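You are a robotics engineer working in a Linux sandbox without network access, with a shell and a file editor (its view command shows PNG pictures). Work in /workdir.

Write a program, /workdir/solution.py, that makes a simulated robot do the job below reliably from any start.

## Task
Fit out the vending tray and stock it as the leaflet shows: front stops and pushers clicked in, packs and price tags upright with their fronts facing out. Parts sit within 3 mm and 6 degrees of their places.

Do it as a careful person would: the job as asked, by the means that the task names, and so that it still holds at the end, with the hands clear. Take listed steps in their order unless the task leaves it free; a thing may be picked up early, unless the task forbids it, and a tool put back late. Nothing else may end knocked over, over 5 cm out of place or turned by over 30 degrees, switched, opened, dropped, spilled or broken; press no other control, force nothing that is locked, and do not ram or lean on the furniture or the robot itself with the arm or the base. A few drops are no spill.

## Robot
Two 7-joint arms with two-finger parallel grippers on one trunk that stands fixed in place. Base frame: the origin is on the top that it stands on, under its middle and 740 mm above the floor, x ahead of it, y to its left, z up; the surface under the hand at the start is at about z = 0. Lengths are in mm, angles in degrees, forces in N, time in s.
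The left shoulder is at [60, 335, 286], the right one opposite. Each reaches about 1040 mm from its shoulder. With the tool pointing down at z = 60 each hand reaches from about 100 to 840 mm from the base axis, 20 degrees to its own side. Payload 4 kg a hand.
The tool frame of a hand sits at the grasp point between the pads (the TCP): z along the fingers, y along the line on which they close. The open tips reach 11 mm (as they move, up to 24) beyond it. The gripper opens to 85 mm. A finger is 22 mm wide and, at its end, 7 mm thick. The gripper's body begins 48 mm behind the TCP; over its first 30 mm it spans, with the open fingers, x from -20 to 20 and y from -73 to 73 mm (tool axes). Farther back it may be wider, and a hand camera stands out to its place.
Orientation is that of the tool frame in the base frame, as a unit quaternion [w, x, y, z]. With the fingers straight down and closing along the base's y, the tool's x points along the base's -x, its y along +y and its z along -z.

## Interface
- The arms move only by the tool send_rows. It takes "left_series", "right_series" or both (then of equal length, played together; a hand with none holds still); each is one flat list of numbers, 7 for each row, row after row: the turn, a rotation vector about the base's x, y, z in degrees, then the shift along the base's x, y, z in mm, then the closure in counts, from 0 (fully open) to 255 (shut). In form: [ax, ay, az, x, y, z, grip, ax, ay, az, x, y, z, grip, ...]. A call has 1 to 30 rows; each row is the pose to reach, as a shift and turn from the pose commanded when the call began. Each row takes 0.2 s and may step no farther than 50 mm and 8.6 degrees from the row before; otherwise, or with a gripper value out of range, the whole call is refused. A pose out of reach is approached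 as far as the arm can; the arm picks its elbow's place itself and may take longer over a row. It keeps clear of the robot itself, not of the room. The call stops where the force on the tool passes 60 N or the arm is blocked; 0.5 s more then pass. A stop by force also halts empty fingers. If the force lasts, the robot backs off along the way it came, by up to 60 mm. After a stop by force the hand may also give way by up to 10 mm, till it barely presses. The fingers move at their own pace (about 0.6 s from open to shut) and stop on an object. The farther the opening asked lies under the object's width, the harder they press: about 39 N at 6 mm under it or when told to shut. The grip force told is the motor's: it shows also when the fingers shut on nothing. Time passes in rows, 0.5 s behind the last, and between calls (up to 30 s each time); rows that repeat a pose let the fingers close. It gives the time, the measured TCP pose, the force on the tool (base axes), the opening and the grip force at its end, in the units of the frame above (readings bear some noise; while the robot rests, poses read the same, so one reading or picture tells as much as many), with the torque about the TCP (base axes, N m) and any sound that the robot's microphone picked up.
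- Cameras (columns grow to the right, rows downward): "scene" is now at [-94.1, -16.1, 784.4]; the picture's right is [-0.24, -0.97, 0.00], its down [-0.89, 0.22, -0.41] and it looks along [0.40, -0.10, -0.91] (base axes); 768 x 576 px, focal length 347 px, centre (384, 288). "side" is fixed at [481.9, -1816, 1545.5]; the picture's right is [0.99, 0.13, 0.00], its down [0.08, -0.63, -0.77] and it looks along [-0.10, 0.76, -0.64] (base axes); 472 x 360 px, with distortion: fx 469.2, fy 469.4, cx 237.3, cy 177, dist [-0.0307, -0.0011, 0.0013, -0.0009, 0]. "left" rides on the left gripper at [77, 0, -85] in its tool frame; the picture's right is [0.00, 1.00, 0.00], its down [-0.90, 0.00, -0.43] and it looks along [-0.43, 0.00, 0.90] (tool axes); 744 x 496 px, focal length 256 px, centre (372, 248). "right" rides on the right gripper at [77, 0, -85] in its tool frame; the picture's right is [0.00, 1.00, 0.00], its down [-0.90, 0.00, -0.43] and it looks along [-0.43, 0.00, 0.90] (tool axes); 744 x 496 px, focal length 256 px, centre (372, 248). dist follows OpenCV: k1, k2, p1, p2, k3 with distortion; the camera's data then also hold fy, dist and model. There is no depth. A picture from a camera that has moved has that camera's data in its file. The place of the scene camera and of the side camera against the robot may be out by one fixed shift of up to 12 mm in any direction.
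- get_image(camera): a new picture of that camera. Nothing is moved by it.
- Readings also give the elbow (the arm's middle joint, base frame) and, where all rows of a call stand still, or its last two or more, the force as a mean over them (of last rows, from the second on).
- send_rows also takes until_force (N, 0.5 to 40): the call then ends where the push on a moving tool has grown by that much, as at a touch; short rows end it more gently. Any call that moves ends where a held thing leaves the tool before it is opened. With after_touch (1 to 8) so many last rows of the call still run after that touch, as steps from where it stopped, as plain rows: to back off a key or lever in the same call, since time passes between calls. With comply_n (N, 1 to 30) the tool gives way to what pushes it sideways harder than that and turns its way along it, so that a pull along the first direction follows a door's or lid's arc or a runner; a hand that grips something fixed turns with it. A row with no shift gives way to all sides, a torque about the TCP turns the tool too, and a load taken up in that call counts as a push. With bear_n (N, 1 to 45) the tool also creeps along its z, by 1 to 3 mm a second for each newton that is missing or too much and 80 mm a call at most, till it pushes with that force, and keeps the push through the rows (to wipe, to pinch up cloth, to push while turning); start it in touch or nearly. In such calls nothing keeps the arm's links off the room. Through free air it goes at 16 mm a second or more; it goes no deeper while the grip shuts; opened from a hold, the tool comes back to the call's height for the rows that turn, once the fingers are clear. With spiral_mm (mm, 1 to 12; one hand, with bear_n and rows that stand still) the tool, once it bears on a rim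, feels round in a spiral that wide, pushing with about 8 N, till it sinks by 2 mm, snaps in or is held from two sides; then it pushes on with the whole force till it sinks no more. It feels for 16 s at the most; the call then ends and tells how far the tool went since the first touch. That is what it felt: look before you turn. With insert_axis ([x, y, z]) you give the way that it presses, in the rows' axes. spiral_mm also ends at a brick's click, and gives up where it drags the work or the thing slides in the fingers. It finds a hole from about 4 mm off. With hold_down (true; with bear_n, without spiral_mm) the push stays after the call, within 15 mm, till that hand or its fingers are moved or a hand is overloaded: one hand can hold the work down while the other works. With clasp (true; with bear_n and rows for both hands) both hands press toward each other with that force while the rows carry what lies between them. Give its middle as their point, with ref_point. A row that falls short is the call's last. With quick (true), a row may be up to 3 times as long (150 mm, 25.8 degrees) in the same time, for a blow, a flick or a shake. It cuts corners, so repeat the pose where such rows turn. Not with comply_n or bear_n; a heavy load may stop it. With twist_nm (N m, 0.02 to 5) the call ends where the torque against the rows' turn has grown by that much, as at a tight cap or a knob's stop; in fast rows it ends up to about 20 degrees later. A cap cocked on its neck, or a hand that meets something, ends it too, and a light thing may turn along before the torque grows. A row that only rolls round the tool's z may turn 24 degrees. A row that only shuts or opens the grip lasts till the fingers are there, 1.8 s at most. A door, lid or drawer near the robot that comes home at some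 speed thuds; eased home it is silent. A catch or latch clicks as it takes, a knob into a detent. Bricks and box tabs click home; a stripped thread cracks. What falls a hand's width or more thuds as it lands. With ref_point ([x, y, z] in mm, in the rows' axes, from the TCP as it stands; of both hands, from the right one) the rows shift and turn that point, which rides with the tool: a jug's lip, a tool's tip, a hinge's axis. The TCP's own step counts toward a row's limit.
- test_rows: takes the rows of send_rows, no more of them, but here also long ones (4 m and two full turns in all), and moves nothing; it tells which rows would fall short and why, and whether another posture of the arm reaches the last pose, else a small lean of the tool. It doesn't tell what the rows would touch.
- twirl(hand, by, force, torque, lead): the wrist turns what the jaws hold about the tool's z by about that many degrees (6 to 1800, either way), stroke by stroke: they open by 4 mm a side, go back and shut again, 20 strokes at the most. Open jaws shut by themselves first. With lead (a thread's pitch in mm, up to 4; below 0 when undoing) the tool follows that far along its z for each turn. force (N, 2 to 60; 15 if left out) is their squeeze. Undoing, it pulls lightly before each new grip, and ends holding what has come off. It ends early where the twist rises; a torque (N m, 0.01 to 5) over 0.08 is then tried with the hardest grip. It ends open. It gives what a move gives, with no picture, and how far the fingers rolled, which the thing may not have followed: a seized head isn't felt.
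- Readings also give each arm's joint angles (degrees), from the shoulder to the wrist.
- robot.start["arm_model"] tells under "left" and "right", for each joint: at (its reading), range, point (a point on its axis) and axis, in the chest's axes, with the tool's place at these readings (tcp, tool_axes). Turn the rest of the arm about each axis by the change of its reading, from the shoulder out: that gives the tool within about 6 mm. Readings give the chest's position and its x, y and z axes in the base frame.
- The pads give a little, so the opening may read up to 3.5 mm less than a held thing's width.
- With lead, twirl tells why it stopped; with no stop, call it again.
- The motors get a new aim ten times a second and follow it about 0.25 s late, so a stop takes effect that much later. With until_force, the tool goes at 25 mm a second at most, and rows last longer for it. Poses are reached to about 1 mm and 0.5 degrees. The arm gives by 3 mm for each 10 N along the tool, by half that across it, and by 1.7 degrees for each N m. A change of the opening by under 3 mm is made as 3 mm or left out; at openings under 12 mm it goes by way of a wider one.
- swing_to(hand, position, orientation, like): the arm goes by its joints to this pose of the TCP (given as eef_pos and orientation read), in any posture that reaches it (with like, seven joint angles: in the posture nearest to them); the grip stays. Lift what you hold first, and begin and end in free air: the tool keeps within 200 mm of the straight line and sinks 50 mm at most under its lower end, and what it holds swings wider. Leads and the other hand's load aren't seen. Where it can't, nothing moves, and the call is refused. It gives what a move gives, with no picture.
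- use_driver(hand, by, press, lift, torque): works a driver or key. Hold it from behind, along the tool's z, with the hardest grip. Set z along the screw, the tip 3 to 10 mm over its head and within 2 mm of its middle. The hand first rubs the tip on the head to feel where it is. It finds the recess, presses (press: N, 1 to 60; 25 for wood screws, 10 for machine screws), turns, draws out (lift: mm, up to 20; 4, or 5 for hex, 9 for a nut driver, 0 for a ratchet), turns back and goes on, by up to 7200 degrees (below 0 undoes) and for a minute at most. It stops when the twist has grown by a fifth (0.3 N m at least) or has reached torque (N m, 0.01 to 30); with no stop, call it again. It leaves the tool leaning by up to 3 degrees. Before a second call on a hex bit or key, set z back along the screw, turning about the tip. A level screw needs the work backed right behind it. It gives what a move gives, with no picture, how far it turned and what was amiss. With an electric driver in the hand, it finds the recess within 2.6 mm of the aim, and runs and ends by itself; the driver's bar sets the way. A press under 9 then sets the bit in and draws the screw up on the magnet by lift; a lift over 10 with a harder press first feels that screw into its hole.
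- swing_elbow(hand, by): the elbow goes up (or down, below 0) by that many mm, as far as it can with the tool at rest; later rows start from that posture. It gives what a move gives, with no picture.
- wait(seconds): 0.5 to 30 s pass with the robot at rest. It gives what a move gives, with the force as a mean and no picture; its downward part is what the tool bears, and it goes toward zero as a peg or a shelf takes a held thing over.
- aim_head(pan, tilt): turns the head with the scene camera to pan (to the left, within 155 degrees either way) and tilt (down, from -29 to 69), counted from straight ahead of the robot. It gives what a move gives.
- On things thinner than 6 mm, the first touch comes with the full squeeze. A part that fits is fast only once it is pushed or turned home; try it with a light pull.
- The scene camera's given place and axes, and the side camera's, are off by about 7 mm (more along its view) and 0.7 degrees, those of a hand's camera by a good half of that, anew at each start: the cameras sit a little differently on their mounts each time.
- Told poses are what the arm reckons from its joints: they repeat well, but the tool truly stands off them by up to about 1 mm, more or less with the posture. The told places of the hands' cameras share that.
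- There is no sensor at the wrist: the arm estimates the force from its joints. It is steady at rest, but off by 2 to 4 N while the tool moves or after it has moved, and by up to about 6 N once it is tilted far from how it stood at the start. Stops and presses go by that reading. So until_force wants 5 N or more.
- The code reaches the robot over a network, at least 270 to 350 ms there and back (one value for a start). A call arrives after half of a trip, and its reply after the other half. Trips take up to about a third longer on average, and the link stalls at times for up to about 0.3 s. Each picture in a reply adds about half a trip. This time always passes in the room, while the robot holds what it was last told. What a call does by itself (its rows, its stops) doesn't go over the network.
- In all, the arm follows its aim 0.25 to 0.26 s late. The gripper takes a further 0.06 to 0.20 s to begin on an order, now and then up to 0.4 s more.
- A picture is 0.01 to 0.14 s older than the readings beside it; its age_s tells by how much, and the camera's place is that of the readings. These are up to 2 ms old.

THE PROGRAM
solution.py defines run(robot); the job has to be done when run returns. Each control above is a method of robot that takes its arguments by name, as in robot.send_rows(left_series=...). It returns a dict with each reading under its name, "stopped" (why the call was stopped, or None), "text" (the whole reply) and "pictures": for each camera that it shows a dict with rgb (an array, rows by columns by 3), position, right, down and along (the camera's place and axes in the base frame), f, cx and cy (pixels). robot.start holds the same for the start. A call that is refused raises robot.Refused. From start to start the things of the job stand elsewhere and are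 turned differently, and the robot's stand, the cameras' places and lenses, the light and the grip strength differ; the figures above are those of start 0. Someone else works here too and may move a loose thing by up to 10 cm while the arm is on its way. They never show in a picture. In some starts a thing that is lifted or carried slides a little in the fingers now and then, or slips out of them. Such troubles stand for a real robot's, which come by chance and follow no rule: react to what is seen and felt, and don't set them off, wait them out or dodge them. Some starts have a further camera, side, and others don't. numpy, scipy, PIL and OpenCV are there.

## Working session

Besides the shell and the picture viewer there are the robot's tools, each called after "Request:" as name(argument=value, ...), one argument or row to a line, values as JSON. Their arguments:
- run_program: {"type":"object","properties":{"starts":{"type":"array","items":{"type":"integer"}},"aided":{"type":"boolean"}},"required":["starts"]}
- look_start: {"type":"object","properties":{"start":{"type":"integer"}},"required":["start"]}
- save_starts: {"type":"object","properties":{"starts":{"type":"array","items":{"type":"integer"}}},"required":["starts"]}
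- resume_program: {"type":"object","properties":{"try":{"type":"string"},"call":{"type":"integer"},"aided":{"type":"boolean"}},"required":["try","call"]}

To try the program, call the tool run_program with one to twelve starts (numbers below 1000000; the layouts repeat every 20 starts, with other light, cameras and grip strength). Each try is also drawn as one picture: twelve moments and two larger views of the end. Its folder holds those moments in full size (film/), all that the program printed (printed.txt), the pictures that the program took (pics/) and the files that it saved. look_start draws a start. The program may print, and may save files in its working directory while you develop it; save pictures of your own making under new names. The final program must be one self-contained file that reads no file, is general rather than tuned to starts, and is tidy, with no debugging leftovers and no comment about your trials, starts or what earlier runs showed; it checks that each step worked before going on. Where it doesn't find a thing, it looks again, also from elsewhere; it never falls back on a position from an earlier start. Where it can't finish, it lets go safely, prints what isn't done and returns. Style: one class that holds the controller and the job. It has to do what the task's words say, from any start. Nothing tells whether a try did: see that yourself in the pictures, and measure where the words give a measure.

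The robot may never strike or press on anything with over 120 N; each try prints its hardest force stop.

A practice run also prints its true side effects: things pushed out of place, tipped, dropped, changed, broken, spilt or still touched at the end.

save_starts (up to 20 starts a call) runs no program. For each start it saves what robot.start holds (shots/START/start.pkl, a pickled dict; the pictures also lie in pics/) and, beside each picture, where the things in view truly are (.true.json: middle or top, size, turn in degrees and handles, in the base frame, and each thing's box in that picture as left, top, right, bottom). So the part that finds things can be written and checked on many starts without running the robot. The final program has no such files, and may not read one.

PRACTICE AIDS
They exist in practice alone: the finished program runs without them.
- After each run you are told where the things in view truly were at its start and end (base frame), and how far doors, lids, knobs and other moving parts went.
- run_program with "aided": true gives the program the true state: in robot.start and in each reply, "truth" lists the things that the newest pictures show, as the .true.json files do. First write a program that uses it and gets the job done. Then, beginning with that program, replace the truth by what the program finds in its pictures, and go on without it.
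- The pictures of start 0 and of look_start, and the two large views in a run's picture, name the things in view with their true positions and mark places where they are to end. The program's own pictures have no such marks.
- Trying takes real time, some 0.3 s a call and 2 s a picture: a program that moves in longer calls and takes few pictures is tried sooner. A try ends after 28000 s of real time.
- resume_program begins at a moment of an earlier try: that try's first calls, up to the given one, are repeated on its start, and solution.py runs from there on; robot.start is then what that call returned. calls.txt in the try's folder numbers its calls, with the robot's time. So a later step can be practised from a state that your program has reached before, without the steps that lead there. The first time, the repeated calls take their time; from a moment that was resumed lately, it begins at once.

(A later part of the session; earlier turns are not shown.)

```bash
cd /workdir && cat src/c_vision.py
```

```text
# ---------------------------------------------------------------- pictures

HUES = {"orange": (19, 8, 0.40, 2), "red": (358, 9, 0.36, 2), "purple": (267, 20, 0.28, 2),
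        "teal": (187, 11, 0.38, 2), "blue": (200, 25, 0.10, 0.47)}  # hue, width, saturation span


def ramp(value, low, high):
    return np.clip((value - low) / (high - low), 0, 1)


def camera_pose(picture):
    pose = shift(*picture["position"])
    axes = np.array([picture["right"], picture["down"], picture["along"]], float).T
    pose[:3, :3] = Rotation.from_matrix(axes).as_matrix()
    return pose


def make_view(picture):
    """A picture with its colour cast taken out, and its camera."""
    rgb = cv2.GaussianBlur(np.asarray(picture["rgb"], np.float32), (0, 0), 0.7) + 2
    light = rgb.mean(2)
    usable = (light > 0.6 * np.percentile(light, 70)) & (rgb.max(2) < 252)
    tints = (rgb / light[..., None])[usable][::7]
    cast = np.median(tints, 0)
    cast = np.median(tints[np.abs(tints - cast).max(1) < 0.06], 0)
    gain = 1 / (cast * np.median(light[usable]))
    rgb = (rgb * gain).astype(np.float32)
    told = camera_pose(picture)
    return Record(rgb=rgb, light=rgb.mean(2), ceiling=257 * gain.mean(), told=told, camera=told, focal=float(picture["f"]),
                  centre=np.array([picture["cx"], picture["cy"]]) - 0.5, maps={},
                  blind=np.zeros(light.shape, bool), screens=np.zeros((0, 4, 4)))


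def project(view, points):
    local = (np.asarray(points, float) - view.camera[:3, 3]) @ view.camera[:3, :3]
    return local[..., :2] / np.maximum(local[..., 2:], 1.0) * view.focal + view.centre


def back_project(view, pixels, height):
    """Where the rays of these pixels meet the level plane at this height."""
    pixels = np.asarray(pixels, float)
    rays = np.concatenate([(pixels - view.centre) / view.focal, np.ones(pixels.shape[:-1] + (1,))], -1)
    rays = rays @ view.camera[:3, :3].T
    return view.camera[:3, 3] + rays * (height - view.camera[2, 3]) / np.minimum(rays[..., 2:], -1e-3)


def in_frame(view, pixels, margin=4):
    return np.all((pixels > margin) & (pixels < np.array(view.light.shape[::-1]) - 1 - margin), -1)


def read(image, pixels):
    """Values of an image at a table of (column, row) places."""
    if not pixels.size:
        return np.zeros(pixels.shape[:2] + image.shape[2:])
    return cv2.remap(image, pixels.astype(np.float32), None, cv2.INTER_LINEAR, borderMode=cv2.BORDER_REPLICATE)


def fill(image, outline, value=1):
    points = np.round(np.clip(outline, -2e4, 2e4) * 8).astype(np.int32)
    cv2.fillConvexPoly(image, cv2.convexHull(points), value, shift=3)


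def box_mask(view, boxes):
    """The pixels that these boxes cover."""
    mask = np.zeros(view.light.shape, np.uint8)
    for points in corners(boxes):
        depth = (points - view.camera[:3, 3]) @ view.camera[:3, 2] - 15
        front, behind = depth > 0, depth <= 0
        if front.any():
            share = (depth[front, None] / (depth[front, None] - depth[behind]))[..., None]
            cuts = points[front, None] + share * (points[behind] - points[front, None])
            fill(mask, project(view, np.vstack([points[front], cuts.reshape(-1, 3)])))
    return mask > 0


def level_grid(centre, half, step, height):
    """Points of a level square; rows run along x and columns along y."""
    line = np.arange(-int(half / step), int(half / step) + 1) * step
    x, y = np.meshgrid(centre[0] + line, centre[1] + line, indexing="ij")
    return np.stack([x, y, np.full_like(x, height)], -1)


def rectify(view, image, grid):
    pixels = project(view, grid).astype(np.float32)
    return cv2.remap(image, pixels[..., 0], pixels[..., 1], cv2.INTER_LINEAR)


def strongest_edge(strength, offsets, width):
    """Place and strength of the best edge in each profile, the near ones preferred."""
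    peak = np.zeros_like(strength, bool)
    peak[:, 1:-1] = (strength[:, 1:-1] >= strength[:, :-2]) & (strength[:, 1:-1] > strength[:, 2:])
    worth = np.sqrt(np.maximum(strength, 0)) * peak * np.exp(-0.5 * (offsets / width) ** 2)
    k = np.clip(worth.argmax(1), 1, len(offsets) - 2)
    rows = np.arange(len(k))
    a, b, c = strength[rows, k - 1], strength[rows, k], strength[rows, k + 1]
    fine = np.clip(0.5 * (a - c) / np.minimum(a - 2 * b + c, -1e-9), -0.5, 0.5)
    return offsets[k] + fine * (offsets[1] - offsets[0]), b * peak[rows, k]


def image_normals(view, points, tangents):
    pixels = project(view, points)
    along = unit(project(view, points + 0.5 * tangents) - pixels)
    return pixels, np.stack([-along[:, 1], along[:, 0]], -1), along


def profiles(image, pixels, normals, along, reach):
    """Image values across each edge point, smoothed along the edge."""
    offsets = np.arange(-reach - 1.0, reach + 1.01, 0.5)
    places = pixels[:, None] + offsets[:, None] * normals[:, None]
    return offsets, sum(read(image, places + k * along[:, None]) for k in (-1.2, 0, 1.2)) / 3


def unseen(view, points, pixels, normals, boxes, margin=2.0):
    """Which edge points lie out of the picture, or behind or just beside one of the boxes."""
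    origin = view.camera[:3, 3]
    depth = np.linalg.norm(points - origin, axis=1)
    beside = normals @ view.camera[:3, :2].T * (margin * depth / view.focal)[:, None]
    hidden = ~in_frame(view, pixels)
    for side in (-1, 1):
        hidden |= box_hits(origin, unit(points + side * beside - origin), boxes) < depth - 2.5
    return hidden


# ---------------------------------------------------------------- finding the tray

def borders(x, y, z, counts):
    """Points round a dark level rectangle, each with the direction from dark to bright."""
    along_x, along_y = (np.linspace(*span, count + 2)[1:-1] for span, count in zip((x, y), counts))
    return ([(u, y[k], z, 0, 2 * k - 1, 0) for k in (0, 1) for u in along_x]
            + [(x[k], v, z, 2 * k - 1, 0, 0) for k in (0, 1) for v in along_y])


STRIPES = np.array([row for y in LANES.values() for row in borders((-58, 58), (y - 3, y + 3), PLATE, (20, 4))])
FRAME = np.array(borders((-112.5, 83.5), (-154, 154), 3, (20, 30)))


def match_tray(view, centre, reach, yaws, step):
    """Best match of the tray's pattern of dark and bright round a place: (score, pose)."""
    grid = level_grid(centre, reach + 190, step, PLATE)
    light = rectify(view, np.minimum(view.light, 1.3) * ~view.blind, grid)
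    seen = rectify(view, (~view.blind).astype(np.float32), grid)
    light += (1 - seen) * 0.8
    cells, best = level_grid((0, 0), 190, step, 0), (-1.0, None)
    for yaw in yaws:
        x, y = np.moveaxis(apply(turn("z", -yaw), cells), -1, 0)[:2]
        frame = (np.abs(x + 14) < 98) & (np.abs(y) < 154)
        plate = (np.abs(x + 8) < 72) & (np.abs(y) < 138)
        stripes = (np.abs(x) < 58) & (np.abs(np.abs(np.abs(y) - 35) - 35) < 3)
        pattern = (1.0 - (frame & ~plate) - 2.0 * stripes).astype(np.float32)
        score = cv2.matchTemplate(light, pattern, cv2.TM_CCOEFF_NORMED)
        _, top, _, (column, row) = cv2.minMaxLoc(score)
        if top > best[0]:
            place = grid[row + len(cells) // 2, column + len(cells) // 2]
            best = top, shift(*place[:2]) @ turn("z", yaw)
    return best


def line_edges(view, lines, pose, reach, boxes):
    """Where this view shows these border points: the points, their pixels and image normals."""
    points, outward = apply(pose, lines[:, :3]), lines[:, 3:] @ pose[:3, :3].T
    pixels, normals, along = image_normals(view, points, np.cross(outward, Z))
    normals *= np.sign(np.sum((project(view, points + outward) - pixels) * normals, 1))[:, None]
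    offsets, values = profiles(view.light, pixels, normals, along, reach)
    offset, strength = strongest_edge(np.gradient(values, axis=1), offsets, reach)
    good = (strength > 0.03) & ~unseen(view, points, pixels, normals, np.concatenate([view.screens, boxes]), 4.0)
    return lines[good, :3], (pixels + offset[:, None] * normals)[good], normals[good]


def misfit(view, pose, edges):
    points, pixels, normals = edges[:3]
    return np.sum((project(view, apply(pose, points)) - pixels) * normals, 1)


def fit_lines(view, lines, pose, spread, boxes=NO_BOXES, reaches=(4, 2)):
    """A pose by the borders in one view, the borders seen, and how many of them fit."""
    move, edges = np.zeros(6), None
    for reach in reaches:
        edges = line_edges(view, lines, pose @ small_move(move), reach, boxes)
        move = least_squares(lambda m: np.r_[misfit(view, pose @ small_move(m), edges), m / spread],
                             move, loss="soft_l1", f_scale=0.5).x
    pose = pose @ small_move(move)
    return pose, edges, int(np.sum(np.abs(misfit(view, pose, edges)) < 0.7))


def calibrate(sightings, tray):
    """Solves for the tray's place and each camera's true place on its mount."""
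    hands = sorted({view.hand for view, _ in sightings})

    def unpack(x):
        mounts = {hand: small_move(x[3 + 6 * k:9 + 6 * k]) for k, hand in enumerate(hands)}
        return tray @ shift(x[0], x[1]) @ turn("z", x[2]), mounts, x[3 + 6 * len(hands):].reshape(-1, 6)

    def errors(x):
        pose, mounts, slack = unpack(x)
        parts = [(slack / [0.4, 0.4, 0.4, 0.05, 0.05, 0.08]).ravel(),
                 x[3:3 + 6 * len(hands)] / np.tile([8, 8, 8, 1, 1, 1], len(hands))]
        for (view, edges), own in zip(sightings, slack):
            camera = view.told @ mounts[view.hand] @ small_move(own)
            parts.append(misfit(Record(camera=camera, focal=view.focal, centre=view.centre), pose, edges))
        return np.concatenate(parts)

    x = least_squares(errors, np.zeros(3 + 6 * (len(hands) + len(sightings)))).x
    return unpack(least_squares(errors, x, loss="soft_l1").x)[:2]
```

```bash
cd /workdir && cat src/d_parts.py
```

```text
# ---------------------------------------------------------------- finding the parts

ON_TOP = np.array([20, 20, 0.3, 0.2, 0.2, 20])
LEANING = np.array([20, 20, 3, 8, 2, 20])
AT_SEAT = np.array([2, 2, 0.3, 0.5, 0.5, 2])
ASKEW = np.array([6, 6, 6, 12, 12, 8])
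SURE, LIKELY = 0.66, 0.52


def colour_map(view, colour):
    """How much each pixel has this colour, from 0 to 1; white means brighter than what lies round."""
    if colour not in view.maps:
        hue, saturation, _ = np.moveaxis(cv2.cvtColor(view.rgb, cv2.COLOR_RGB2HSV), -1, 0)
        if colour == "white":
            coarse = np.where(view.blind | (saturation > 0.3), 0.9, np.maximum(view.light, 0.9))[::12, ::12]
            span = int(np.clip(5500 / view.camera[2, 3], 9, 33))
            level = cv2.GaussianBlur(percentile_filter(coarse, 60, span).astype(np.float32), (0, 0), 2)
            level = cv2.resize(level, view.light.shape[::-1])
            step = np.clip(0.9 * (view.ceiling - level), 0.04, 0.32 * level)
            value = ramp((view.light - level) / step, 0.3, 1.0) * ramp(saturation, 0.32, 0.22)
        else:
            middle, width, least, most = HUES[colour]
            value = (ramp(np.abs(wrap(hue - middle)), 1.3 * width, 0.8 * width)
                     * ramp(saturation, least - 0.05, least + 0.05) * ramp(saturation, most + 0.05, most - 0.05)
                     * ramp(view.light, 0.08, 0.16))
        view.maps[colour] = value.astype(np.float32)
    return view.maps[colour]


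def outlines(part, pose):
    """Convex corner sets that cover the part, and those that show its colour."""
    whole = [apply(pose, piece.points) for piece in part.shape.pieces]
    if part.colour != "white":
        return whole, whole
    return whole, [apply(pose, face) for piece in part.shape.pieces
                   for face, plane in zip(piece.faces, piece.planes) if plane[:3] @ pose[2, :3] > 0.8]


def painted(size, outlines_2d):
    image = np.zeros(size, np.uint8)
    for outline in outlines_2d:
        fill(image, outline)
    return image


def part_mask(view, part):
    return painted(view.light.shape, [project(view, p) for p in outlines(part, part.pose)[0]])


def part_boxes(parts):
    return np.concatenate([NO_BOXES] + [placed(part.pose, part.shape.boxes) for part in parts])


def part_edges(view, part, pose, reach, boxes):
    """The part's edges that this view should show: points, pixels found, normals, and how clear."""
    local, pieces = part.shape.edges[:, :3], part.shape.pieces
    origin = apply(inverse(pose), view.camera[:3, 3])
    depth = np.linalg.norm(local - origin, axis=1)
    points, tangents = apply(pose, local), part.shape.edges[:, 3:] @ pose[:3, :3].T
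    pixels, normals, along = image_normals(view, points, tangents)
    beside = normals @ view.camera[:3, :2].T @ pose[:3, :3] * (0.7 * depth / view.focal)[:, None]
    rays = unit(np.concatenate([local - beside, local + beside, local]) - origin)
    far, faces = (np.array(np.split(values, 3)) for values in piece_hits(origin, rays, pieces))
    ups = np.where(np.isfinite(far[:2]), faces[:2] @ pose[2, :3], -2.0)
    keep = far[2] > depth - 0.7
    if part.colour == "white":
        keep &= ups.max(0) > 0.6
    keep[keep] = ~unseen(view, points[keep], pixels[keep], normals[keep], np.concatenate([view.screens, boxes]))
    normals = normals * np.where(ups[0] < ups[1], -1, 1)[:, None]
    broadside = np.linalg.norm(np.cross(tangents, unit(points - view.camera[:3, 3])), axis=1)[keep]
    pixels, normals, along, ups = pixels[keep], normals[keep], along[keep], ups[:, keep, None]
    offsets, rgb = profiles(view.rgb, pixels, normals, along, reach + 2)
    slope = np.gradient(np.sqrt(rgb), axis=1)
    light = slope.mean(2)
    if part.colour == "white":
        strength = np.where((ups.max(0) > 0.8) & (ups.min(0) < 0.6), -light, np.abs(light))
    else:
        share = profiles(colour_map(view, part.colour), pixels, normals, along, reach + 2)[1]
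        inner, outer = np.roll(share, 3, 1), np.roll(share, -3, 1)
        tint = np.linalg.norm(slope - light[..., None], axis=2)
        crease = np.abs(np.gradient(np.sqrt(np.ptp(rgb, axis=2)), axis=1)) * ramp(np.minimum(inner, outer), 0, 0.5)
        strength = np.where(ups.min(0) < -1, np.hypot(light, 2 * tint) * ramp(inner - outer, 0, 0.4),
                            crease if part.prints else np.abs(light) * ramp(np.maximum(inner, outer), 0.2, 0.6))
    offset, strength = strongest_edge(strength[:, 4:-4], offsets[4:-4], reach)
    worth = broadside * np.where((ups.min(0)[:, 0] < -1) | (ups.max(0)[:, 0] > 0.8), 1.0, 0.5)
    return local[keep], pixels + offset[:, None] * normals, normals, ramp(strength, 0.005, 0.016), worth


def fit_part(views, part, pose, spread, frame, boxes, reaches):
    """Fits the part's edges; spread says how far each of six moves may go, in the axes of frame.

    Each view may be a little off against the others. Gives the pose, the pose as each view has it,
    and the share of the edges that were met.
    """
    rest = inverse(frame) @ pose
    slack = [0.004 * np.linalg.norm(view.camera[:3, 3] - pose[:3, 3]) * (len(views) > 1) + 1e-3 for view in views]
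    stiffness = 4 / np.r_[spread, np.repeat(slack, 2)] ** 2
    move = np.zeros(len(stiffness))

    def poses(m):
        common = frame @ small_move(m) @ rest
        return [shift(*view.camera[:3, :2] @ own) @ common for view, own in zip(views, m[6:].reshape(-1, 2))]

    def errors(m):
        return np.concatenate([misfit(*entry) for entry in zip(views, poses(m), found)])

    for reach in reaches:
        found = [part_edges(view, part, own, reach, boxes) for view, own in zip(views, poses(move))]
        clear, worth = (np.concatenate([edges[k] for edges in found]) for k in (3, 4))
        error = errors(move)
        slopes = np.stack([errors(move + step) - error for step in 0.01 * np.eye(len(move))], 1) / 0.01
        for _ in range(4):
            weighed = slopes.T * clear * worth / (1 + (error / (0.3 * reach)) ** 2)
            step = np.linalg.solve(weighed @ slopes + np.diag(stiffness), weighed @ error + stiffness * move)
            move, error = move - step, error - slopes @ step
    met = np.sum(worth * clear * np.exp(-0.5 * (error / 0.8) ** 2)) / (worth.sum() + 4)
    return frame @ small_move(move) @ rest, poses(move), met


def heading(pose, shape):
    """Direction of the longest side that does not stand up."""
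    axis = pose[:2, np.argmax(shape.size * np.linalg.norm(pose[:2, :3], axis=0))]
    return np.degrees(np.arctan2(axis[1], axis[0]))


def printed(part, points, normals):
    """For surface points of a part: 0 in its own colour, 1 on a printed panel, 0.5 on lettering."""
    found = np.zeros(len(points))
    across, down = np.abs(2 * points[:, 1] / part.shape.size[1]), 1 - points[:, 2] / part.shape.size[2]
    faces = normals[:, 0] < -0.9, normals[:, 0] > 0.9, np.abs(normals[:, 1]) > 0.9
    for face, panels in zip(faces, part.prints):
        for kind, middle, wide, high in panels:
            u, v = across / wide, np.abs(down - middle) / high
            found[face & ((np.hypot(u, v) if kind == "oval" else np.maximum(u, v)) < 1)] = 1 - 0.5 * (kind == "text")
    return found


def support(view, part, pose, others, boxes):
    """How well the colour fills the part's outline and ends there, for each way round it may be."""
    nothing = Record(scores=np.zeros(len(part.shape.alike)), share=0.0, pixels=0)
    whole, lit = ([project(view, p) for p in sets] for sets in outlines(part, pose))
    low = np.floor(np.vstack(whole).min(0)).astype(int) - 7
    size = np.ceil(np.vstack(whole).max(0)).astype(int) + 8 - low
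    if size.max() > 1200 or not lit:
        return nothing
    body, inner = (painted(size[::-1], [p - low for p in sets]) for sets in (whole, lit))
    rim = cv2.dilate(body, np.ones((11, 11), np.uint8)) > cv2.dilate(body, np.ones((3, 3), np.uint8))
    rows, columns = np.nonzero(rim | (inner > 0))
    some = np.linspace(0, len(rows) - 1, min(len(rows), 2500)).astype(int)
    pixels, within = np.c_[columns, rows][some] + low, inner[rows, columns][some] > 0
    seen = in_frame(view, pixels, 0)
    pixels[~seen] = 0
    origin = view.camera[:3, 3]
    rays = unit(np.c_[(pixels - view.centre) / view.focal, np.ones(len(pixels))] @ view.camera[:3, :3].T)
    start = apply(inverse(pose), origin)
    depth, normals = piece_hits(start, rays @ pose[:3, :3], part.shape.pieces)
    met = np.isfinite(depth)
    depth[~met] = np.linalg.norm(start - part.shape.middle)
    seen &= box_hits(origin, rays, np.concatenate([grown(view.screens, 1), boxes])) > depth - 2
    for other in others:
        if np.linalg.norm(other.pose[:2, 3] - pose[:2, 3]) < 220:
            limit = np.where(within | (other.colour != part.colour), depth, np.inf)
            seen &= ~(piece_hits(apply(inverse(other.pose), origin), rays @ other.pose[:3, :3],
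                                 other.shape.pieces)[0] < limit)
    values, own = colour_map(view, part.colour)[pixels[:, 1], pixels[:, 0]], seen & within & met
    if own.sum() < 12:
        return nothing
    spill = values[seen & ~within].sum() / max(1, (seen & ~within).sum())
    points = start + depth[own, None] * (rays[own] @ pose[:3, :3])
    prints = np.array([printed(part, apply(flip, points), normals[own] @ flip[:3, :3].T) for flip in part.shape.alike])
    scores = np.where(prints == 0.5, 0.75, np.abs(values[own] - prints)).mean(1)
    return Record(scores=scores - spill, share=own.sum() / (within & met).sum(),
                  pixels=own.sum() * len(rows) / len(some))


def hole_marks(view, part, pose, boxes):
    """For each hole that this view should show: from -1 where there is none to 1 where it is plain."""
    eye, marks = view.camera[:3, 3], []
    origin = apply(inverse(pose), eye)
    for hole in part.shape.holes:
        ray, depth = unit(hole - origin)[None], np.linalg.norm(hole - origin)
        pixels = project(view, apply(pose, [hole, *hole + 4.5 * CIRCLE]))
        first = min(piece_hits(origin, ray, part.shape.pieces)[0][0], box_hits(eye, ray @ pose[:3, :3].T, boxes)[0])
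        if abs(ray[0, 2]) > 0.4 and first > depth - 0.7 and in_frame(view, pixels).all():
            light = read(view.light, pixels[None])[0]
            marks.append(2 * ramp(abs(np.log(light[0] / np.median(light[1:]))), 0.0, 0.35) - 1)
    return marks


def resting(part, pose, boxes):
    """The nearest pose in which the part rests level on the table or on a low top."""
    middle = apply(pose, part.shape.middle)
    tops = boxes[:, 2, 3] + boxes[:, 3, 2]
    under = (tops < PLATE + 1) & (box_distance(middle * (1, 1, 0) + Z, boxes) < 0)
    ups = [(rest @ flip)[2, :3] for rest in part.shape.rests for flip in part.shape.alike]
    up = max(ups, key=lambda up: up @ pose[2, :3])
    lean = Rotation.align_vectors([Z], [pose[:3, :3] @ up])[0].as_rotvec(degrees=True)
    level = shift(*middle) @ small_move(np.r_[0, 0, 0, lean]) @ shift(*-middle) @ pose
    return raised(level, tops[under].max(initial=0) - apply(level, part.shape.points)[:, 2].min())


def rate(views, part, pose, spread, others, boxes, reaches):
    """The part fitted from this pose on: its pose, merit, and lead over the other ways round."""
    frame = shift(*pose[:2, 3]) @ turn("z", heading(pose, part.shape))
    things = np.concatenate([boxes, part_boxes(others)])
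    pose, own, edges = fit_part(views, part, pose, spread, frame, things, reaches)
    seen = [support(view, part, there, others, boxes) for view, there in zip(views, own)]
    marks = [mark for view, there in zip(views, own)
             for mark in hole_marks(view, part, there, np.concatenate([view.screens, things]))]
    weights = np.array([np.sqrt(one.pixels) * one.share for one in seen]) + 1e-9
    scores, share = np.average([one.scores for one in seen], 0, weights), max(one.share for one in seen)
    scores += [0.02 * ((pose @ flip)[2, 2] - abs(pose[2, 2])) for flip in part.shape.alike]
    merit = (scores.max() + edges) / 2 + 0.1 * sum(marks) / max(len(marks), 2)
    return Record(pose=pose @ part.shape.alike[np.argmax(scores)], share=share, merit=merit * ramp(share, -0.1, 0.25),
                  lead=np.diff(np.sort(np.r_[-1, scores]))[-1] * weights.sum())


def best_views(views, part, pose, most=3):
    """The nearest of the views that have the place in sight."""
    points = apply(pose, (part.shape.points + part.shape.middle) / 2)

    def in_sight(view):
        lines = points - view.camera[:3, 3]
        free = box_hits(view.camera[:3, 3], unit(lines), view.screens) > np.linalg.norm(lines, axis=1)
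        return np.mean(free & in_frame(view, project(view, points), 0)) > 0.4

    return sorted(filter(in_sight, views), key=lambda view: np.linalg.norm(view.camera[:3, 3] - pose[:3, 3]))[:most]


def propped(part, pose, eye, props):
    """Poses that look like this one from the eye, level or tipped, with the part lying on or against the props."""
    middle = apply(pose, part.shape.middle)
    frame = shift(*middle) @ turn("z", heading(pose, part.shape))
    slides = np.array([shift(*way * unit(eye - middle)) for way in np.arange(-12.0, 110.0, 2.0)])
    for tip in [np.eye(4), *turn("x", (-45, -30, -15, 15, 30, 45)), *turn("y", (-45, -30, -15, 15, 30, 45))]:
        poses = slides @ frame @ tip @ inverse(frame) @ pose
        own = placed(poses, part.shape.boxes)
        gaps = clearance(own, props, 6.0)
        free = np.minimum(gaps, corners(own)[..., 2].min((1, 2))) > -1.5
        yield from poses[1:][free[1:] & ~free[:-1] & (gaps[1:] < 5)]


def fit_propped(views, part, poses, trials, others, boxes):
    """Fits of a fallen part that may lie on other things; those that float or sink into them lose merit."""
    props = np.concatenate([boxes, part_boxes(others)])
    starts = [pose for trial in trials for pose in propped(part, trial.pose, views[0].camera[:3, 3], props)]
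    starts.sort(key=lambda pose: -support(views[0], part, pose, others, boxes).scores.max())
    fits = [rate(views, part, pose, ASKEW, others, boxes, (7, 5, 3, 1.5)) for pose in poses[:1] + starts[:8]]
    for fit in fits:
        own = placed(fit.pose, part.shape.boxes)
        gap = clearance(own, props)
        fit.merit -= 0.03 + 0.2 * max(ramp(abs(gap), 2.5, 8), ramp(corners(own)[..., 2].min(), -2, -7))
    for trial in trials:
        trial.merit -= 0.2 * ramp(clearance(placed(trial.pose, part.shape.boxes), props), -2.5, -8)
    return fits


def judge(views, part, poses, others, boxes):
    """The best fit from any of these poses: level unless the pictures clearly show a lean."""
    views = best_views(views, part, poses[0]) or views[:1]

    def level(pose):
        return rate(views, part, resting(part, pose, boxes), ON_TOP, others, boxes, (6, 3, 1.5))

    trials = [level(pose) for pose in poses]
    first, best = trials[0], max(trials, key=lambda trial: trial.merit + 0.03 * (trial is trials[0]))
    if best.merit < (0.1 if part.fallen else 0.3):
        return best
    if part.shape is DIVIDER:
        best = max([best] + [level(best.pose @ shift(x)) for x in (-12, -6, 6, 12)], key=lambda trial: trial.merit)
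    starts = [best.pose]
    if first.merit > 0.3 and difference(part.shape, first.pose, best.pose)[1] > 15:
        starts.append(first.pose)
    fits = [best] + [rate(views, part, pose, LEANING, others, boxes, (5, 4, 2.5, 1.5)) for pose in starts]
    for fit in fits[1:]:
        fit.merit -= 0.07
    if part.fallen:
        fits += fit_propped(views, part, poses, fits + [trial for trial in trials if trial is not best], others, boxes)
    return max(fits, key=lambda fit: fit.merit)


def seat_fit(views, part, seat, others, boxes):
    """The fit of a part that should be in this seat: square in it unless the pictures clearly differ."""
    offsets = [(0, 0), (2.5, 0), (-2.5, 0), (0, 2.5), (0, -2.5)][:5 if part.shape in PACKS else 1]
    fits = [rate(views, part, seat @ shift(*offset), AT_SEAT, others, boxes, (4, 2.5, 1.5)) for offset in offsets]
    square = max(fits, key=lambda fit: fit.merit + 0.02 * (fit is fits[0]))
    askew = rate(views, part, seat, ASKEW, others, boxes, (9, 6, 3, 1.5))
    return askew if askew.merit > square.merit + 0.1 else square


def matches(view, part, image, seed, turns):
    """Resting poses whose outlines match the colour round a place on the table, with their scores."""
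    shape, eye, found = part.shape, view.camera[:3, 3], []
    step = 1.5 if shape.size.max() < 60 else 2.0
    for rest in shape.rests:
        height = apply(rest, shape.middle)[2] * (2 if part.colour == "white" else 1)
        scale = (eye[2] - height) / eye[2]
        trials = shift(*eye[:2] + (seed - eye[:2]) * scale) @ turn("z", turns) @ rest
        shadows = [[[(eye[:2] + (p[:, :2] - eye[:2]) * eye[2] / (eye[2] - p[:, 2:]) - seed)[:, ::-1] / step
                     for p in sets] for sets in outlines(part, pose)] for pose in trials]
        half = min(int(max(np.abs(np.vstack(whole)).max() for whole, _ in shadows)) + 5, 150)
        slack = int((0.2 * shape.size.max() + 8) / step)
        patch = rectify(view, image, level_grid(seed, (half + slack + 0.5) * step, step, 0))
        for pose, sets in zip(trials, shadows):
            body, inner = (painted((2 * half + 1,) * 2, [p + half for p in s]) for s in sets)
            rim = cv2.dilate(body, np.ones((7, 7), np.uint8)) - body
            pattern = (inner / (inner.sum() + 1) - 0.8 * rim / (rim.sum() + 1)).astype(np.float32)
            over_seed = np.pad(cv2.dilate(inner, np.ones((7, 7), np.uint8)), slack)[
                half:half + 2 * slack + 1, half:half + 2 * slack + 1][::-1, ::-1]
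            _, score, _, (column, row) = cv2.minMaxLoc(cv2.matchTemplate(patch, pattern, cv2.TM_CCORR) * over_seed)
            found.append((score, shift(*(np.array([row, column]) - slack) * step * scale) @ pose))
    return found


def guesses(view, part, boxes):
    """Places where this view may show a part of this kind: (score, pose), best first."""
    key = part.shape.name, part.colour
    if key in view.maps:
        return view.maps[key]
    image = colour_map(view, part.colour) * ~(view.blind | box_mask(view, boxes[boxes[:, 2, 3] > 60]))
    if part.prints:
        image = cv2.morphologyEx(image, cv2.MORPH_CLOSE, np.ones((9, 9), np.uint8))
    grid = level_grid(back_project(view, view.centre - (0, 100), 0), min(view.camera[2, 3] + 60, 750), 3.0, 0)
    flat = (rectify(view, image, grid) * on_table(apply(inverse(view.bench), grid))).astype(np.float32)
    long = part.shape.size.max() > 150
    mass = cv2.GaussianBlur(flat, (0, 0), 1.5 if long else 3.0) - cv2.GaussianBlur(flat, (0, 0), 15)
    slope = sum(k * s for k, s in zip((1, 1j), np.gradient(cv2.GaussianBlur(flat, (0, 0), 1.0)))) ** 2
    found = []
    for _ in range(40 if long else 8):
        _, most, _, (column, row) = cv2.minMaxLoc(mass)
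        if most < 0.12:
            break
        turns, spent = np.arange(0.0, 180.0 if len(part.shape.alike) > 1 else 360.0, 12), ((12, 12), 0.0)
        if long:
            across = np.angle(slope[max(row - 9, 0):row + 10, max(column - 9, 0):column + 10].sum(), True) / 2
            turns, spent = across + np.array([87.5, 90, 92.5, 270]), ((18, 5), -float(across))
        cv2.ellipse(mass, (column, row), *spent, 0, 360, 0, -1)
        found += sorted(matches(view, part, image, grid[row, column, :2], turns), key=lambda entry: -entry[0])[:30]
    kept = view.maps[key] = []
    for score, pose in sorted(found, key=lambda entry: -entry[0]):
        if score > 0.25 and not any(
                gap < 12 and angle < 30
                for gap, angle in (difference(part.shape, pose, other) for _, other in kept)):
            kept.append((score, pose))
    return kept


def difference(shape, a, b):
    """Distance and angle between two poses of a shape, whatever its symmetry."""
    cosine = max(np.sum(a[:3, :3] * (b @ flip)[:3, :3]) - 1 for flip in shape.alike) / 2
    return np.linalg.norm(apply(a - b, shape.middle)), np.degrees(np.arccos(np.clip(cosine, -1, 1)))


def sought(views, part, others, boxes, hints=(), tries=8):
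    """Searches the views for a part of this kind that the other parts do not account for."""
    taken = np.concatenate([grown(part_boxes(others), 3), grown(boxes[boxes[:, 2, 3] > 60], 5)])
    twins = grown(part_boxes([other for other in others if other.colour == part.colour]), 4)
    left = [(9.0, apply(pose, part.shape.middle), pose) for pose in hints]
    for view in views:
        for score, pose in guesses(view, part, boxes):
            middle = apply(pose, part.shape.middle)
            sight = middle + (0, 0, (middle[2] - 2) * (part.colour == "white")) - view.camera[:3, 3]
            if np.isinf(box_hits(view.camera[:3, 3], unit(sight[None]), twins)):
                left.append((score - np.linalg.norm(sight) / 2500, middle, pose))
    left = [(middle, pose) for _, middle, pose in sorted(left, key=lambda entry: -entry[0])
            if box_distance(middle, taken).min(initial=1) > 0]
    best, tries = Record(merit=0.0), tries + len(hints)
    while left and tries and best.merit < SURE:
        near = [np.linalg.norm(middle - left[0][0]) < 15 for middle, _ in left]
        poses = []
        for (_, pose), close in zip(left, near):
            if close and len(poses) < 6 and all(difference(part.shape, pose, p)[1] > 15 for p in poses):
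                poses.append(pose)
        left, tries = [entry for entry, close in zip(left, near) if not close], tries - 1
        found = judge(views, part, poses, others, boxes)
        if found.merit > best.merit and clearance(placed(found.pose, grown(part.shape.boxes, -1.9)),
                                                  part_boxes(others)) > -1:
            best = found
    return best


def on_table(points):
    return (np.abs(points[..., 0] - 30) < 425) & (np.abs(points[..., 1]) < 650)


def find_leaflet(view, bench):
    """Best match of the leaflet's three rows of three drawings: (score, pose of its foot)."""
    step, best = 4.0, (-1.0, None)
    u, w = np.meshgrid(np.arange(-300.0, 301.0, step), np.arange(0.0, 298.0, step))
    column, row = np.abs((u + 66.5) % 133 - 66.5), np.abs((w - 6.5) % 87 - 43.5)
    drawn = 0.6 * ((column < 45) & (row < 25) & (w < 265)) + 0.4 * ((column < 52) & (row < 33) & (w < 90) & (u < 66))
    pattern = cv2.GaussianBlur(np.where(np.abs(u) < 210, 1 - drawn, 0.65).astype(np.float32), (0, 0), 1.5)
    u, w = np.meshgrid(np.arange(-500.0, 501.0, step), w[:, 0])
    light = cv2.GaussianBlur(view.light, (0, 0), 1.2)
    for x, yaw in itertools.product(np.arange(130.0, 330.0, 6.0), np.arange(-20.0, 21.0, 2.0)):
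        foot = bench @ shift(x) @ turn("z", yaw)
        plane = rectify(view, light, apply(foot @ turn("y", 30), np.stack([0 * u, u, w], -1)))
        _, score, _, (place, _) = cv2.minMaxLoc(cv2.matchTemplate(plane, pattern, cv2.TM_CCOEFF_NORMED))
        if score > best[0]:
            best = score, foot @ shift(y=u[0, place] + 300)
    return best
```

```bash
cd /workdir && cat src/e_plan.py
```

```text
# ---------------------------------------------------------------- grasps and routes

def grasps_of(shape, *pinches):
    """Tool poses in the part's frame. A pinch gives the closing axis, the span that it closes on,
    the areas where the pads may bear, how deep they go, and the step from one grasp to the next."""
    rows = []
    for axis, span, areas, depths, step in pinches:
        closing, (u, v), width = np.eye(3)[axis], np.delete(np.eye(3), axis, 0), span[1] - span[0]
        cloud = np.array([a * u + b * v for us, vs in areas for a in np.arange(us[0] + 0.5, us[1])
                          for b in np.arange(vs[0] + 0.5, vs[1])]) + np.mean(span) * closing
        for angle in np.radians(np.arange(0, 360, 15)):
            approach = np.cos(angle) * u + np.sin(angle) * v
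            across = np.cross(closing, approach)
            along, side = cloud @ approach, cloud @ across
            count = int(np.ptp(side) / 2 / step)
            for offset, depth in itertools.product(side.mean() + step * np.arange(-count, count + 1), depths):
                band = np.abs(side - offset) < 11
                tip = along[band].min() - 0.5 + depth
                met = band & (along < tip)
                for way in (1, -1) if met.sum() >= 48 else ():
                    pose = shift(*np.mean(span) * closing + offset * across + (tip - tip_reach(width)) * approach)
                    pose[:3, :3] = np.c_[way * across, way * closing, approach]
                    rows.append((pose, width, met.sum(), cloud[met].mean(0), depth))
    pose, width, area, contact, depth = map(np.array, zip(*rows))
    free = hand_clearance(pose, width + 1.5, shape.boxes) > 0.3
    return Record(pose=pose[free], width=width[free], area=area[free], contact=contact[free], depth=depth[free])


def hand_clearance(tools, gaps, boxes, enough=10.0):
    """Clearance of the hand at each of these poses and openings."""
    found = np.zeros(len(tools))
    for gap in np.unique(gaps):
        found[gaps == gap] = clearance(placed(tools[gaps == gap], gripper_boxes(gap)), boxes, enough)
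    return found


def pack_grasps(shape):
    x, y, z = ((-size / 2, size / 2) for size in shape.size)
    z = (0, shape.size[2])
    return grasps_of(shape, (1, y, [(x, z)], (23, 16), 7), (0, x, [(y, z)], (23,), 9))


DIVIDER.grasps = grasps_of(DIVIDER, (1, (-2, 2), [((-69.5, 69.5), (0, 40))], (18,), 6),
                           (2, (0, 40), [((-75, 75), (-2, 2))], (3.6,), 3))
STOP.grasps = grasps_of(STOP, (0, (4, 7), [((-25, 25), (6, 30))], (13,), 4),
                        (1, (-25, 25), [((-7, 7), (0, 6)), ((4, 7), (6, 30))], (9, 11.5, 16), 4))
PUSHER.grasps = grasps_of(PUSHER, (0, (-12.5, -8.5), [((-20, 20), (6, 50))], (15,), 4),
                          (1, (-20, 20), [((-12, 12), (0, 6)), ((-12.5, -8.5), (6, 50))], (14, 22), 5))
TAG.grasps = grasps_of(TAG, (0, (-2, 2), [((-21, 21), (0, 32))], (13,), 4),
                       (1, (-21, 21), [((-2, 2), (0, 32))], (3.6,), 4),
                       (2, (0, 32), [((-2, 2), (-21, 21))], (3.6,), 4))
SMALL_PACK.grasps, LARGE_PACK.grasps = pack_grasps(SMALL_PACK), pack_grasps(LARGE_PACK)


def arm_boxes(hand, elbow, wrist):
    return np.array([limb(SHOULDERS[hand], elbow, 48), limb(elbow, wrist, 45)])


def lean_of(tools):
    return np.degrees(np.arccos(np.clip(-tools[..., 2, 2], -1, 1)))


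def reach_cost(hand, tools):
    """How awkward each tool pose is for this arm; infinite where it is out of reach.

    A straight wrist and an upper arm that leans back are shunned, as the arm may turn over there."""
    joints, elbow, wrist = arm_postures(SHOULDERS[hand], SIDE[hand], tools[..., None, :, :], SWIVELS)
    cost = np.where(elbow[..., 2] > 200, strain(joints, SWIVELS), np.inf).min(-1)
    outward, upper_arm = (wrist - SHOULDERS[hand])[..., 0, :2], (elbow - SHOULDERS[hand])[..., 0, :2]
    forward = np.degrees(np.arcsin(np.sum(upper_arm * unit(outward), -1) / UPPER_ARM))
    from_mast = np.linalg.norm(wrist[..., 0, :2] - (-40, 0), axis=-1)
    usable = ((np.linalg.norm(outward, axis=-1) > 150) & (forward > -2) & (from_mast > 150)
              & (np.abs(joints[..., 0, 6]) < 168))
    cost += ramp(from_mast, 230, 150) + 2 * ramp(joints[..., 5].min(-1), 24, 8) + 3 * ramp(forward, 16, -2) ** 2
    return np.where(usable, cost, np.inf)


def tightness(gaps, least, ample):
    """Cost of a clearance: none where it is ample, infinite below the least."""
    return np.where(gaps > least, 2.5 * ramp(gaps, ample, least) ** 2, np.inf)


def grasp_costs(hand, part, pose, boxes, rise, extras):
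    """Cost of each of the part's grasps with the part at this pose and the hand going up or down over it,
    shut or open, and the opening to use."""
    grasps = part.shape.grasps
    tools = pose @ grasps.pose
    cost, opening = np.full(len(tools), np.inf), grasps.width + extras[0]
    low = boxes[:, 2, 3] + boxes[:, 3, 2] < PLATE + 1
    ledges, own = boxes[low & (boxes[:, 2, 3] > 0)], placed(pose, part.shape.boxes)

    def room(gaps):
        return np.min([hand_clearance(raised(tools[which], height), gaps, boxes[~low])
                       for height in (0, 18, 36, rise)], 0)

    which = np.nonzero(lean_of(tools) < 62)[0]
    base = (reach_cost(hand, tools[which]) + reach_cost(hand, raised(tools[which], rise))) / 2
    fine = np.isfinite(base)
    fine[fine] = hand_clearance(tools[which[fine]], grasps.width[which[fine]], boxes[low]) > 0.1
    which, base = which[fine], base[fine] + (lean_of(tools[which[fine]]) / 45) ** 2
    shut = room(grasps.width[which])
    for k, extra in enumerate(extras):
        gaps = np.minimum(grasps.width[which] + extra, 85)
        trial = base + 0.4 * k + tightness(np.minimum(shut, room(gaps)), 0.8, 6)
        trial += tightness(hand_clearance(tools[which], gaps, ledges), 0.1, 3)
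        trial[hand_clearance(tools[which], gaps, own) < 1] = np.inf
        better = trial < cost[which]
        cost[which[better]], opening[which[better]] = trial[better], gaps[better]
    return cost, opening


def hold_costs(part):
    """How poorly each grasp holds the part."""
    grasps = part.shape.grasps
    lever = np.linalg.norm(np.cross(grasps.contact - part.shape.middle, grasps.pose[:, :3, 1]), axis=1)
    return 1.5 * ramp(grasps.area, 300, 40) + 0.5 * lever / part.shape.size.max()


def seating_costs(part):
    """How poorly each grasp serves to set the part in its place while the hand camera watches it."""
    grasps = part.shape.grasps
    along = np.argmax(part.shape.size[:2])
    cost = (grasps.contact[:, along] / (0.15 * part.shape.size[along])) ** 2 + (lean_of(grasps.pose) / 25) ** 2
    if part.shape is DIVIDER:
        cost[np.abs(81.5 - grasps.contact[:, 0] * np.sign(grasps.pose[:, 0, 0]) - 72) > 22] = np.inf
    thin = np.abs(grasps.pose[:, 1 - along, 1]) > 0.9
    if part.shape in PACKS:
        return cost + 4.0 * thin + (grasps.contact[:, 0] / 3) ** 2 + (lean_of(grasps.pose) / 15) ** 2
    return cost + 4.0 * ~thin


def hands_apart(first, first_width, seconds, second_widths):
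    """Least gap between two hands on one part, as the second comes open and the first leaves open."""
    shut, loose = placed(first, gripper_boxes(first_width)), gripper_boxes(min(first_width + 12, 85))
    leaving = np.concatenate([placed(first @ shift(z=-back), loose) for back in (0, 25, 50)])
    coming = [hand_clearance(seconds @ shift(z=-back), np.minimum(second_widths + 16, 85), shut, 15.0)
              for back in (0, 25, 50)]
    return np.min(coming + [hand_clearance(seconds, second_widths, leaving, 15.0)], 0)


def meeting_place(giver, first, second, spots, boxes):
    """Where to hold a part out so that both hands reach their grasps of it: (cost, its pose)."""
    down = unit(first[:3, 2] + second[:3, 2] + 1e-3 * first[:3, 0])
    across = -SIDE[giver] * unit(first[:3, 2] - second[:3, 2] + 1e-3 * first[:3, 0])
    level = np.eye(4)
    level[:3, :3] = Rotation.align_vectors([-Z, Y], [down, across])[0].as_matrix()
    level = level @ shift(*-(first[:3, 3] + second[:3, 3]) / 2)
    turns = np.array(list(itertools.product((0, -25, 25, -50, 50), (0, -20, 20), (0, -25, 25))))
    poses = np.concatenate([shift(*spot) @ turn("z", turns[:, 0]) @ turn("x", turns[:, 1])
                            @ turn("y", turns[:, 2]) @ level for spot in spots])
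    cost = np.repeat(0.15 * np.arange(len(spots)), len(turns))
    for hand, grasp in ((giver, first), (OTHER[giver], second)):
        for back in (0, 60):
            cost += 0.5 * reach_cost(hand, poses @ grasp @ shift(z=-back))
        cost += (lean_of(poses @ grasp) / 90) ** 2
    for k in np.argsort(cost)[:12]:
        hands = placed(poses[k] @ np.array([first, second]), gripper_boxes(60))
        if np.isfinite(cost[k]) and clearance(hands, boxes).min() > 25:
            return cost[k], poses[k]
    return np.inf, None


def sweep(hand, start, goal, roll, bulge):
    """Tool poses from start to goal, with the wrist going straight (bulge 0) or round the shoulder (1),
    and the last joint, now at roll, turning evenly."""
    shoulder, share = SHOULDERS[hand], np.linspace(0, 1, 33)[:, None]
    a, b = (pose[:3, 3] - HAND_LENGTH * pose[:3, 2] - shoulder for pose in (start, goal))
    wrist = a + share * (b - a)
    arc = np.exp(np.log(a[0] + 1j * a[1]) * (1 - share) + np.log(b[0] + 1j * b[1]) * share)
    wrist[:, :2] += bulge * (np.c_[arc.real, arc.imag] - wrist[:, :2])
    tilt = Rotation.align_vectors([goal[:3, 2]], [start[:3, 2]])[0].as_rotvec()
    poses = np.tile(np.eye(4), (len(share), 1, 1))
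    poses[:, :3, :3] = Rotation.from_rotvec(share * tilt).as_matrix() @ start[:3, :3]
    poses[:, :3, 3] = shoulder + wrist + HAND_LENGTH * poses[:, :3, 2]
    rolls = arm_postures(shoulder, SIDE[hand], np.concatenate([poses, [goal]]), SWIVELS[0])[0][:, 6]
    along = np.unwrap(rolls[:-1], period=360)
    along += 360 * np.round((roll - along[0]) / 360)
    return poses @ turn("z", SIDE[hand] * (along[0] + share[:, 0] * (rolls[-1] - along[0]) - along))


def drawn_in(hand, poses):
    """Tool poses moved level toward the shoulder where they would stretch the arm too far."""
    line = poses[:, :3, 3] - HAND_LENGTH * poses[:, :3, 2] - SHOULDERS[hand]
    excess = np.linalg.norm(line[:, :2], axis=1) - np.sqrt(np.maximum(STRETCH ** 2 - line[:, 2] ** 2, 0))
    poses = poses.copy()
    poses[:, :2, 3] -= unit(line[:, :2]) * np.maximum(excess, 0)[:, None]
    return poses


def routes(hand, start, goal, roll, load, boxes, lowest):
    """Rows for low ways from start to goal, up, across and down, on which hand and load stay clear, best first.
    Only the boxes that are close at either end may be passed closely."""
    ends = np.array([clearance(placed(np.array([start, goal]), load), box[None], 6.0) for box in boxes])
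    if ends[:, 1].min() < -1:
        return
    boxes, ways = grown(boxes, ends.min(1, keepdims=True) - 6), []
    for bulge in (0, 0.4, 0.7, 1):
        across, best = sweep(hand, start, goal, roll, bulge), (np.inf, [])
        for level in np.unique(np.maximum((0, 40, 65, 95, 130, 180, 280), lowest)):
            if level / 100 > best[0]:
                break
            poses = across.copy()
            poses[:, 2, 3] += np.maximum(level - corners(placed(poses, load))[..., 2].min((1, 2)), 0)
            poses = drawn_in(hand, poses)
            legs = [start, poses[0]], poses, [poses[-1], goal]
            upright = [between(*leg, share) for leg in legs[::2] for share in np.linspace(0, 1, 6)]
            awkward = reach_cost(hand, poses[2:-2])
            cost = (level / 100 + tightness(clearance(placed(poses, load), boxes).min(), 4.5, 20)
                    + 0.2 * np.minimum(awkward, 5).max() + 0.7 * np.isinf(awkward).sum())
            if cost < best[0] and clearance(placed(np.array(upright), load), boxes).min() > 4.5:
                best = cost, legs
        ways += [best] if best[1] else []
    for _, legs in sorted(ways, key=lambda way: way[0]):
        rows = []
        for leg in legs:
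            if max(apart(leg[0], leg[-1])) > 0.5:
                rows += rows[-1:] + in_steps(leg, 42.0, 8.0)
        yield rows


def in_steps(poses, length, angle):
    """A path resampled so that no step is longer or turns more than this."""
    effort = np.cumsum([0] + [max(np.divide(apart(a, b), (length, angle))) + 1e-6
                              for a, b in zip(poses, poses[1:])])
    marks = np.interp(np.linspace(0, effort[-1], int(effort[-1]) + 2)[1:], effort, np.arange(len(poses)))
    return [between(poses[k], poses[k + 1], mark - k)
            for mark, k in zip(marks, np.minimum(marks.astype(int), len(poses) - 2))]
```

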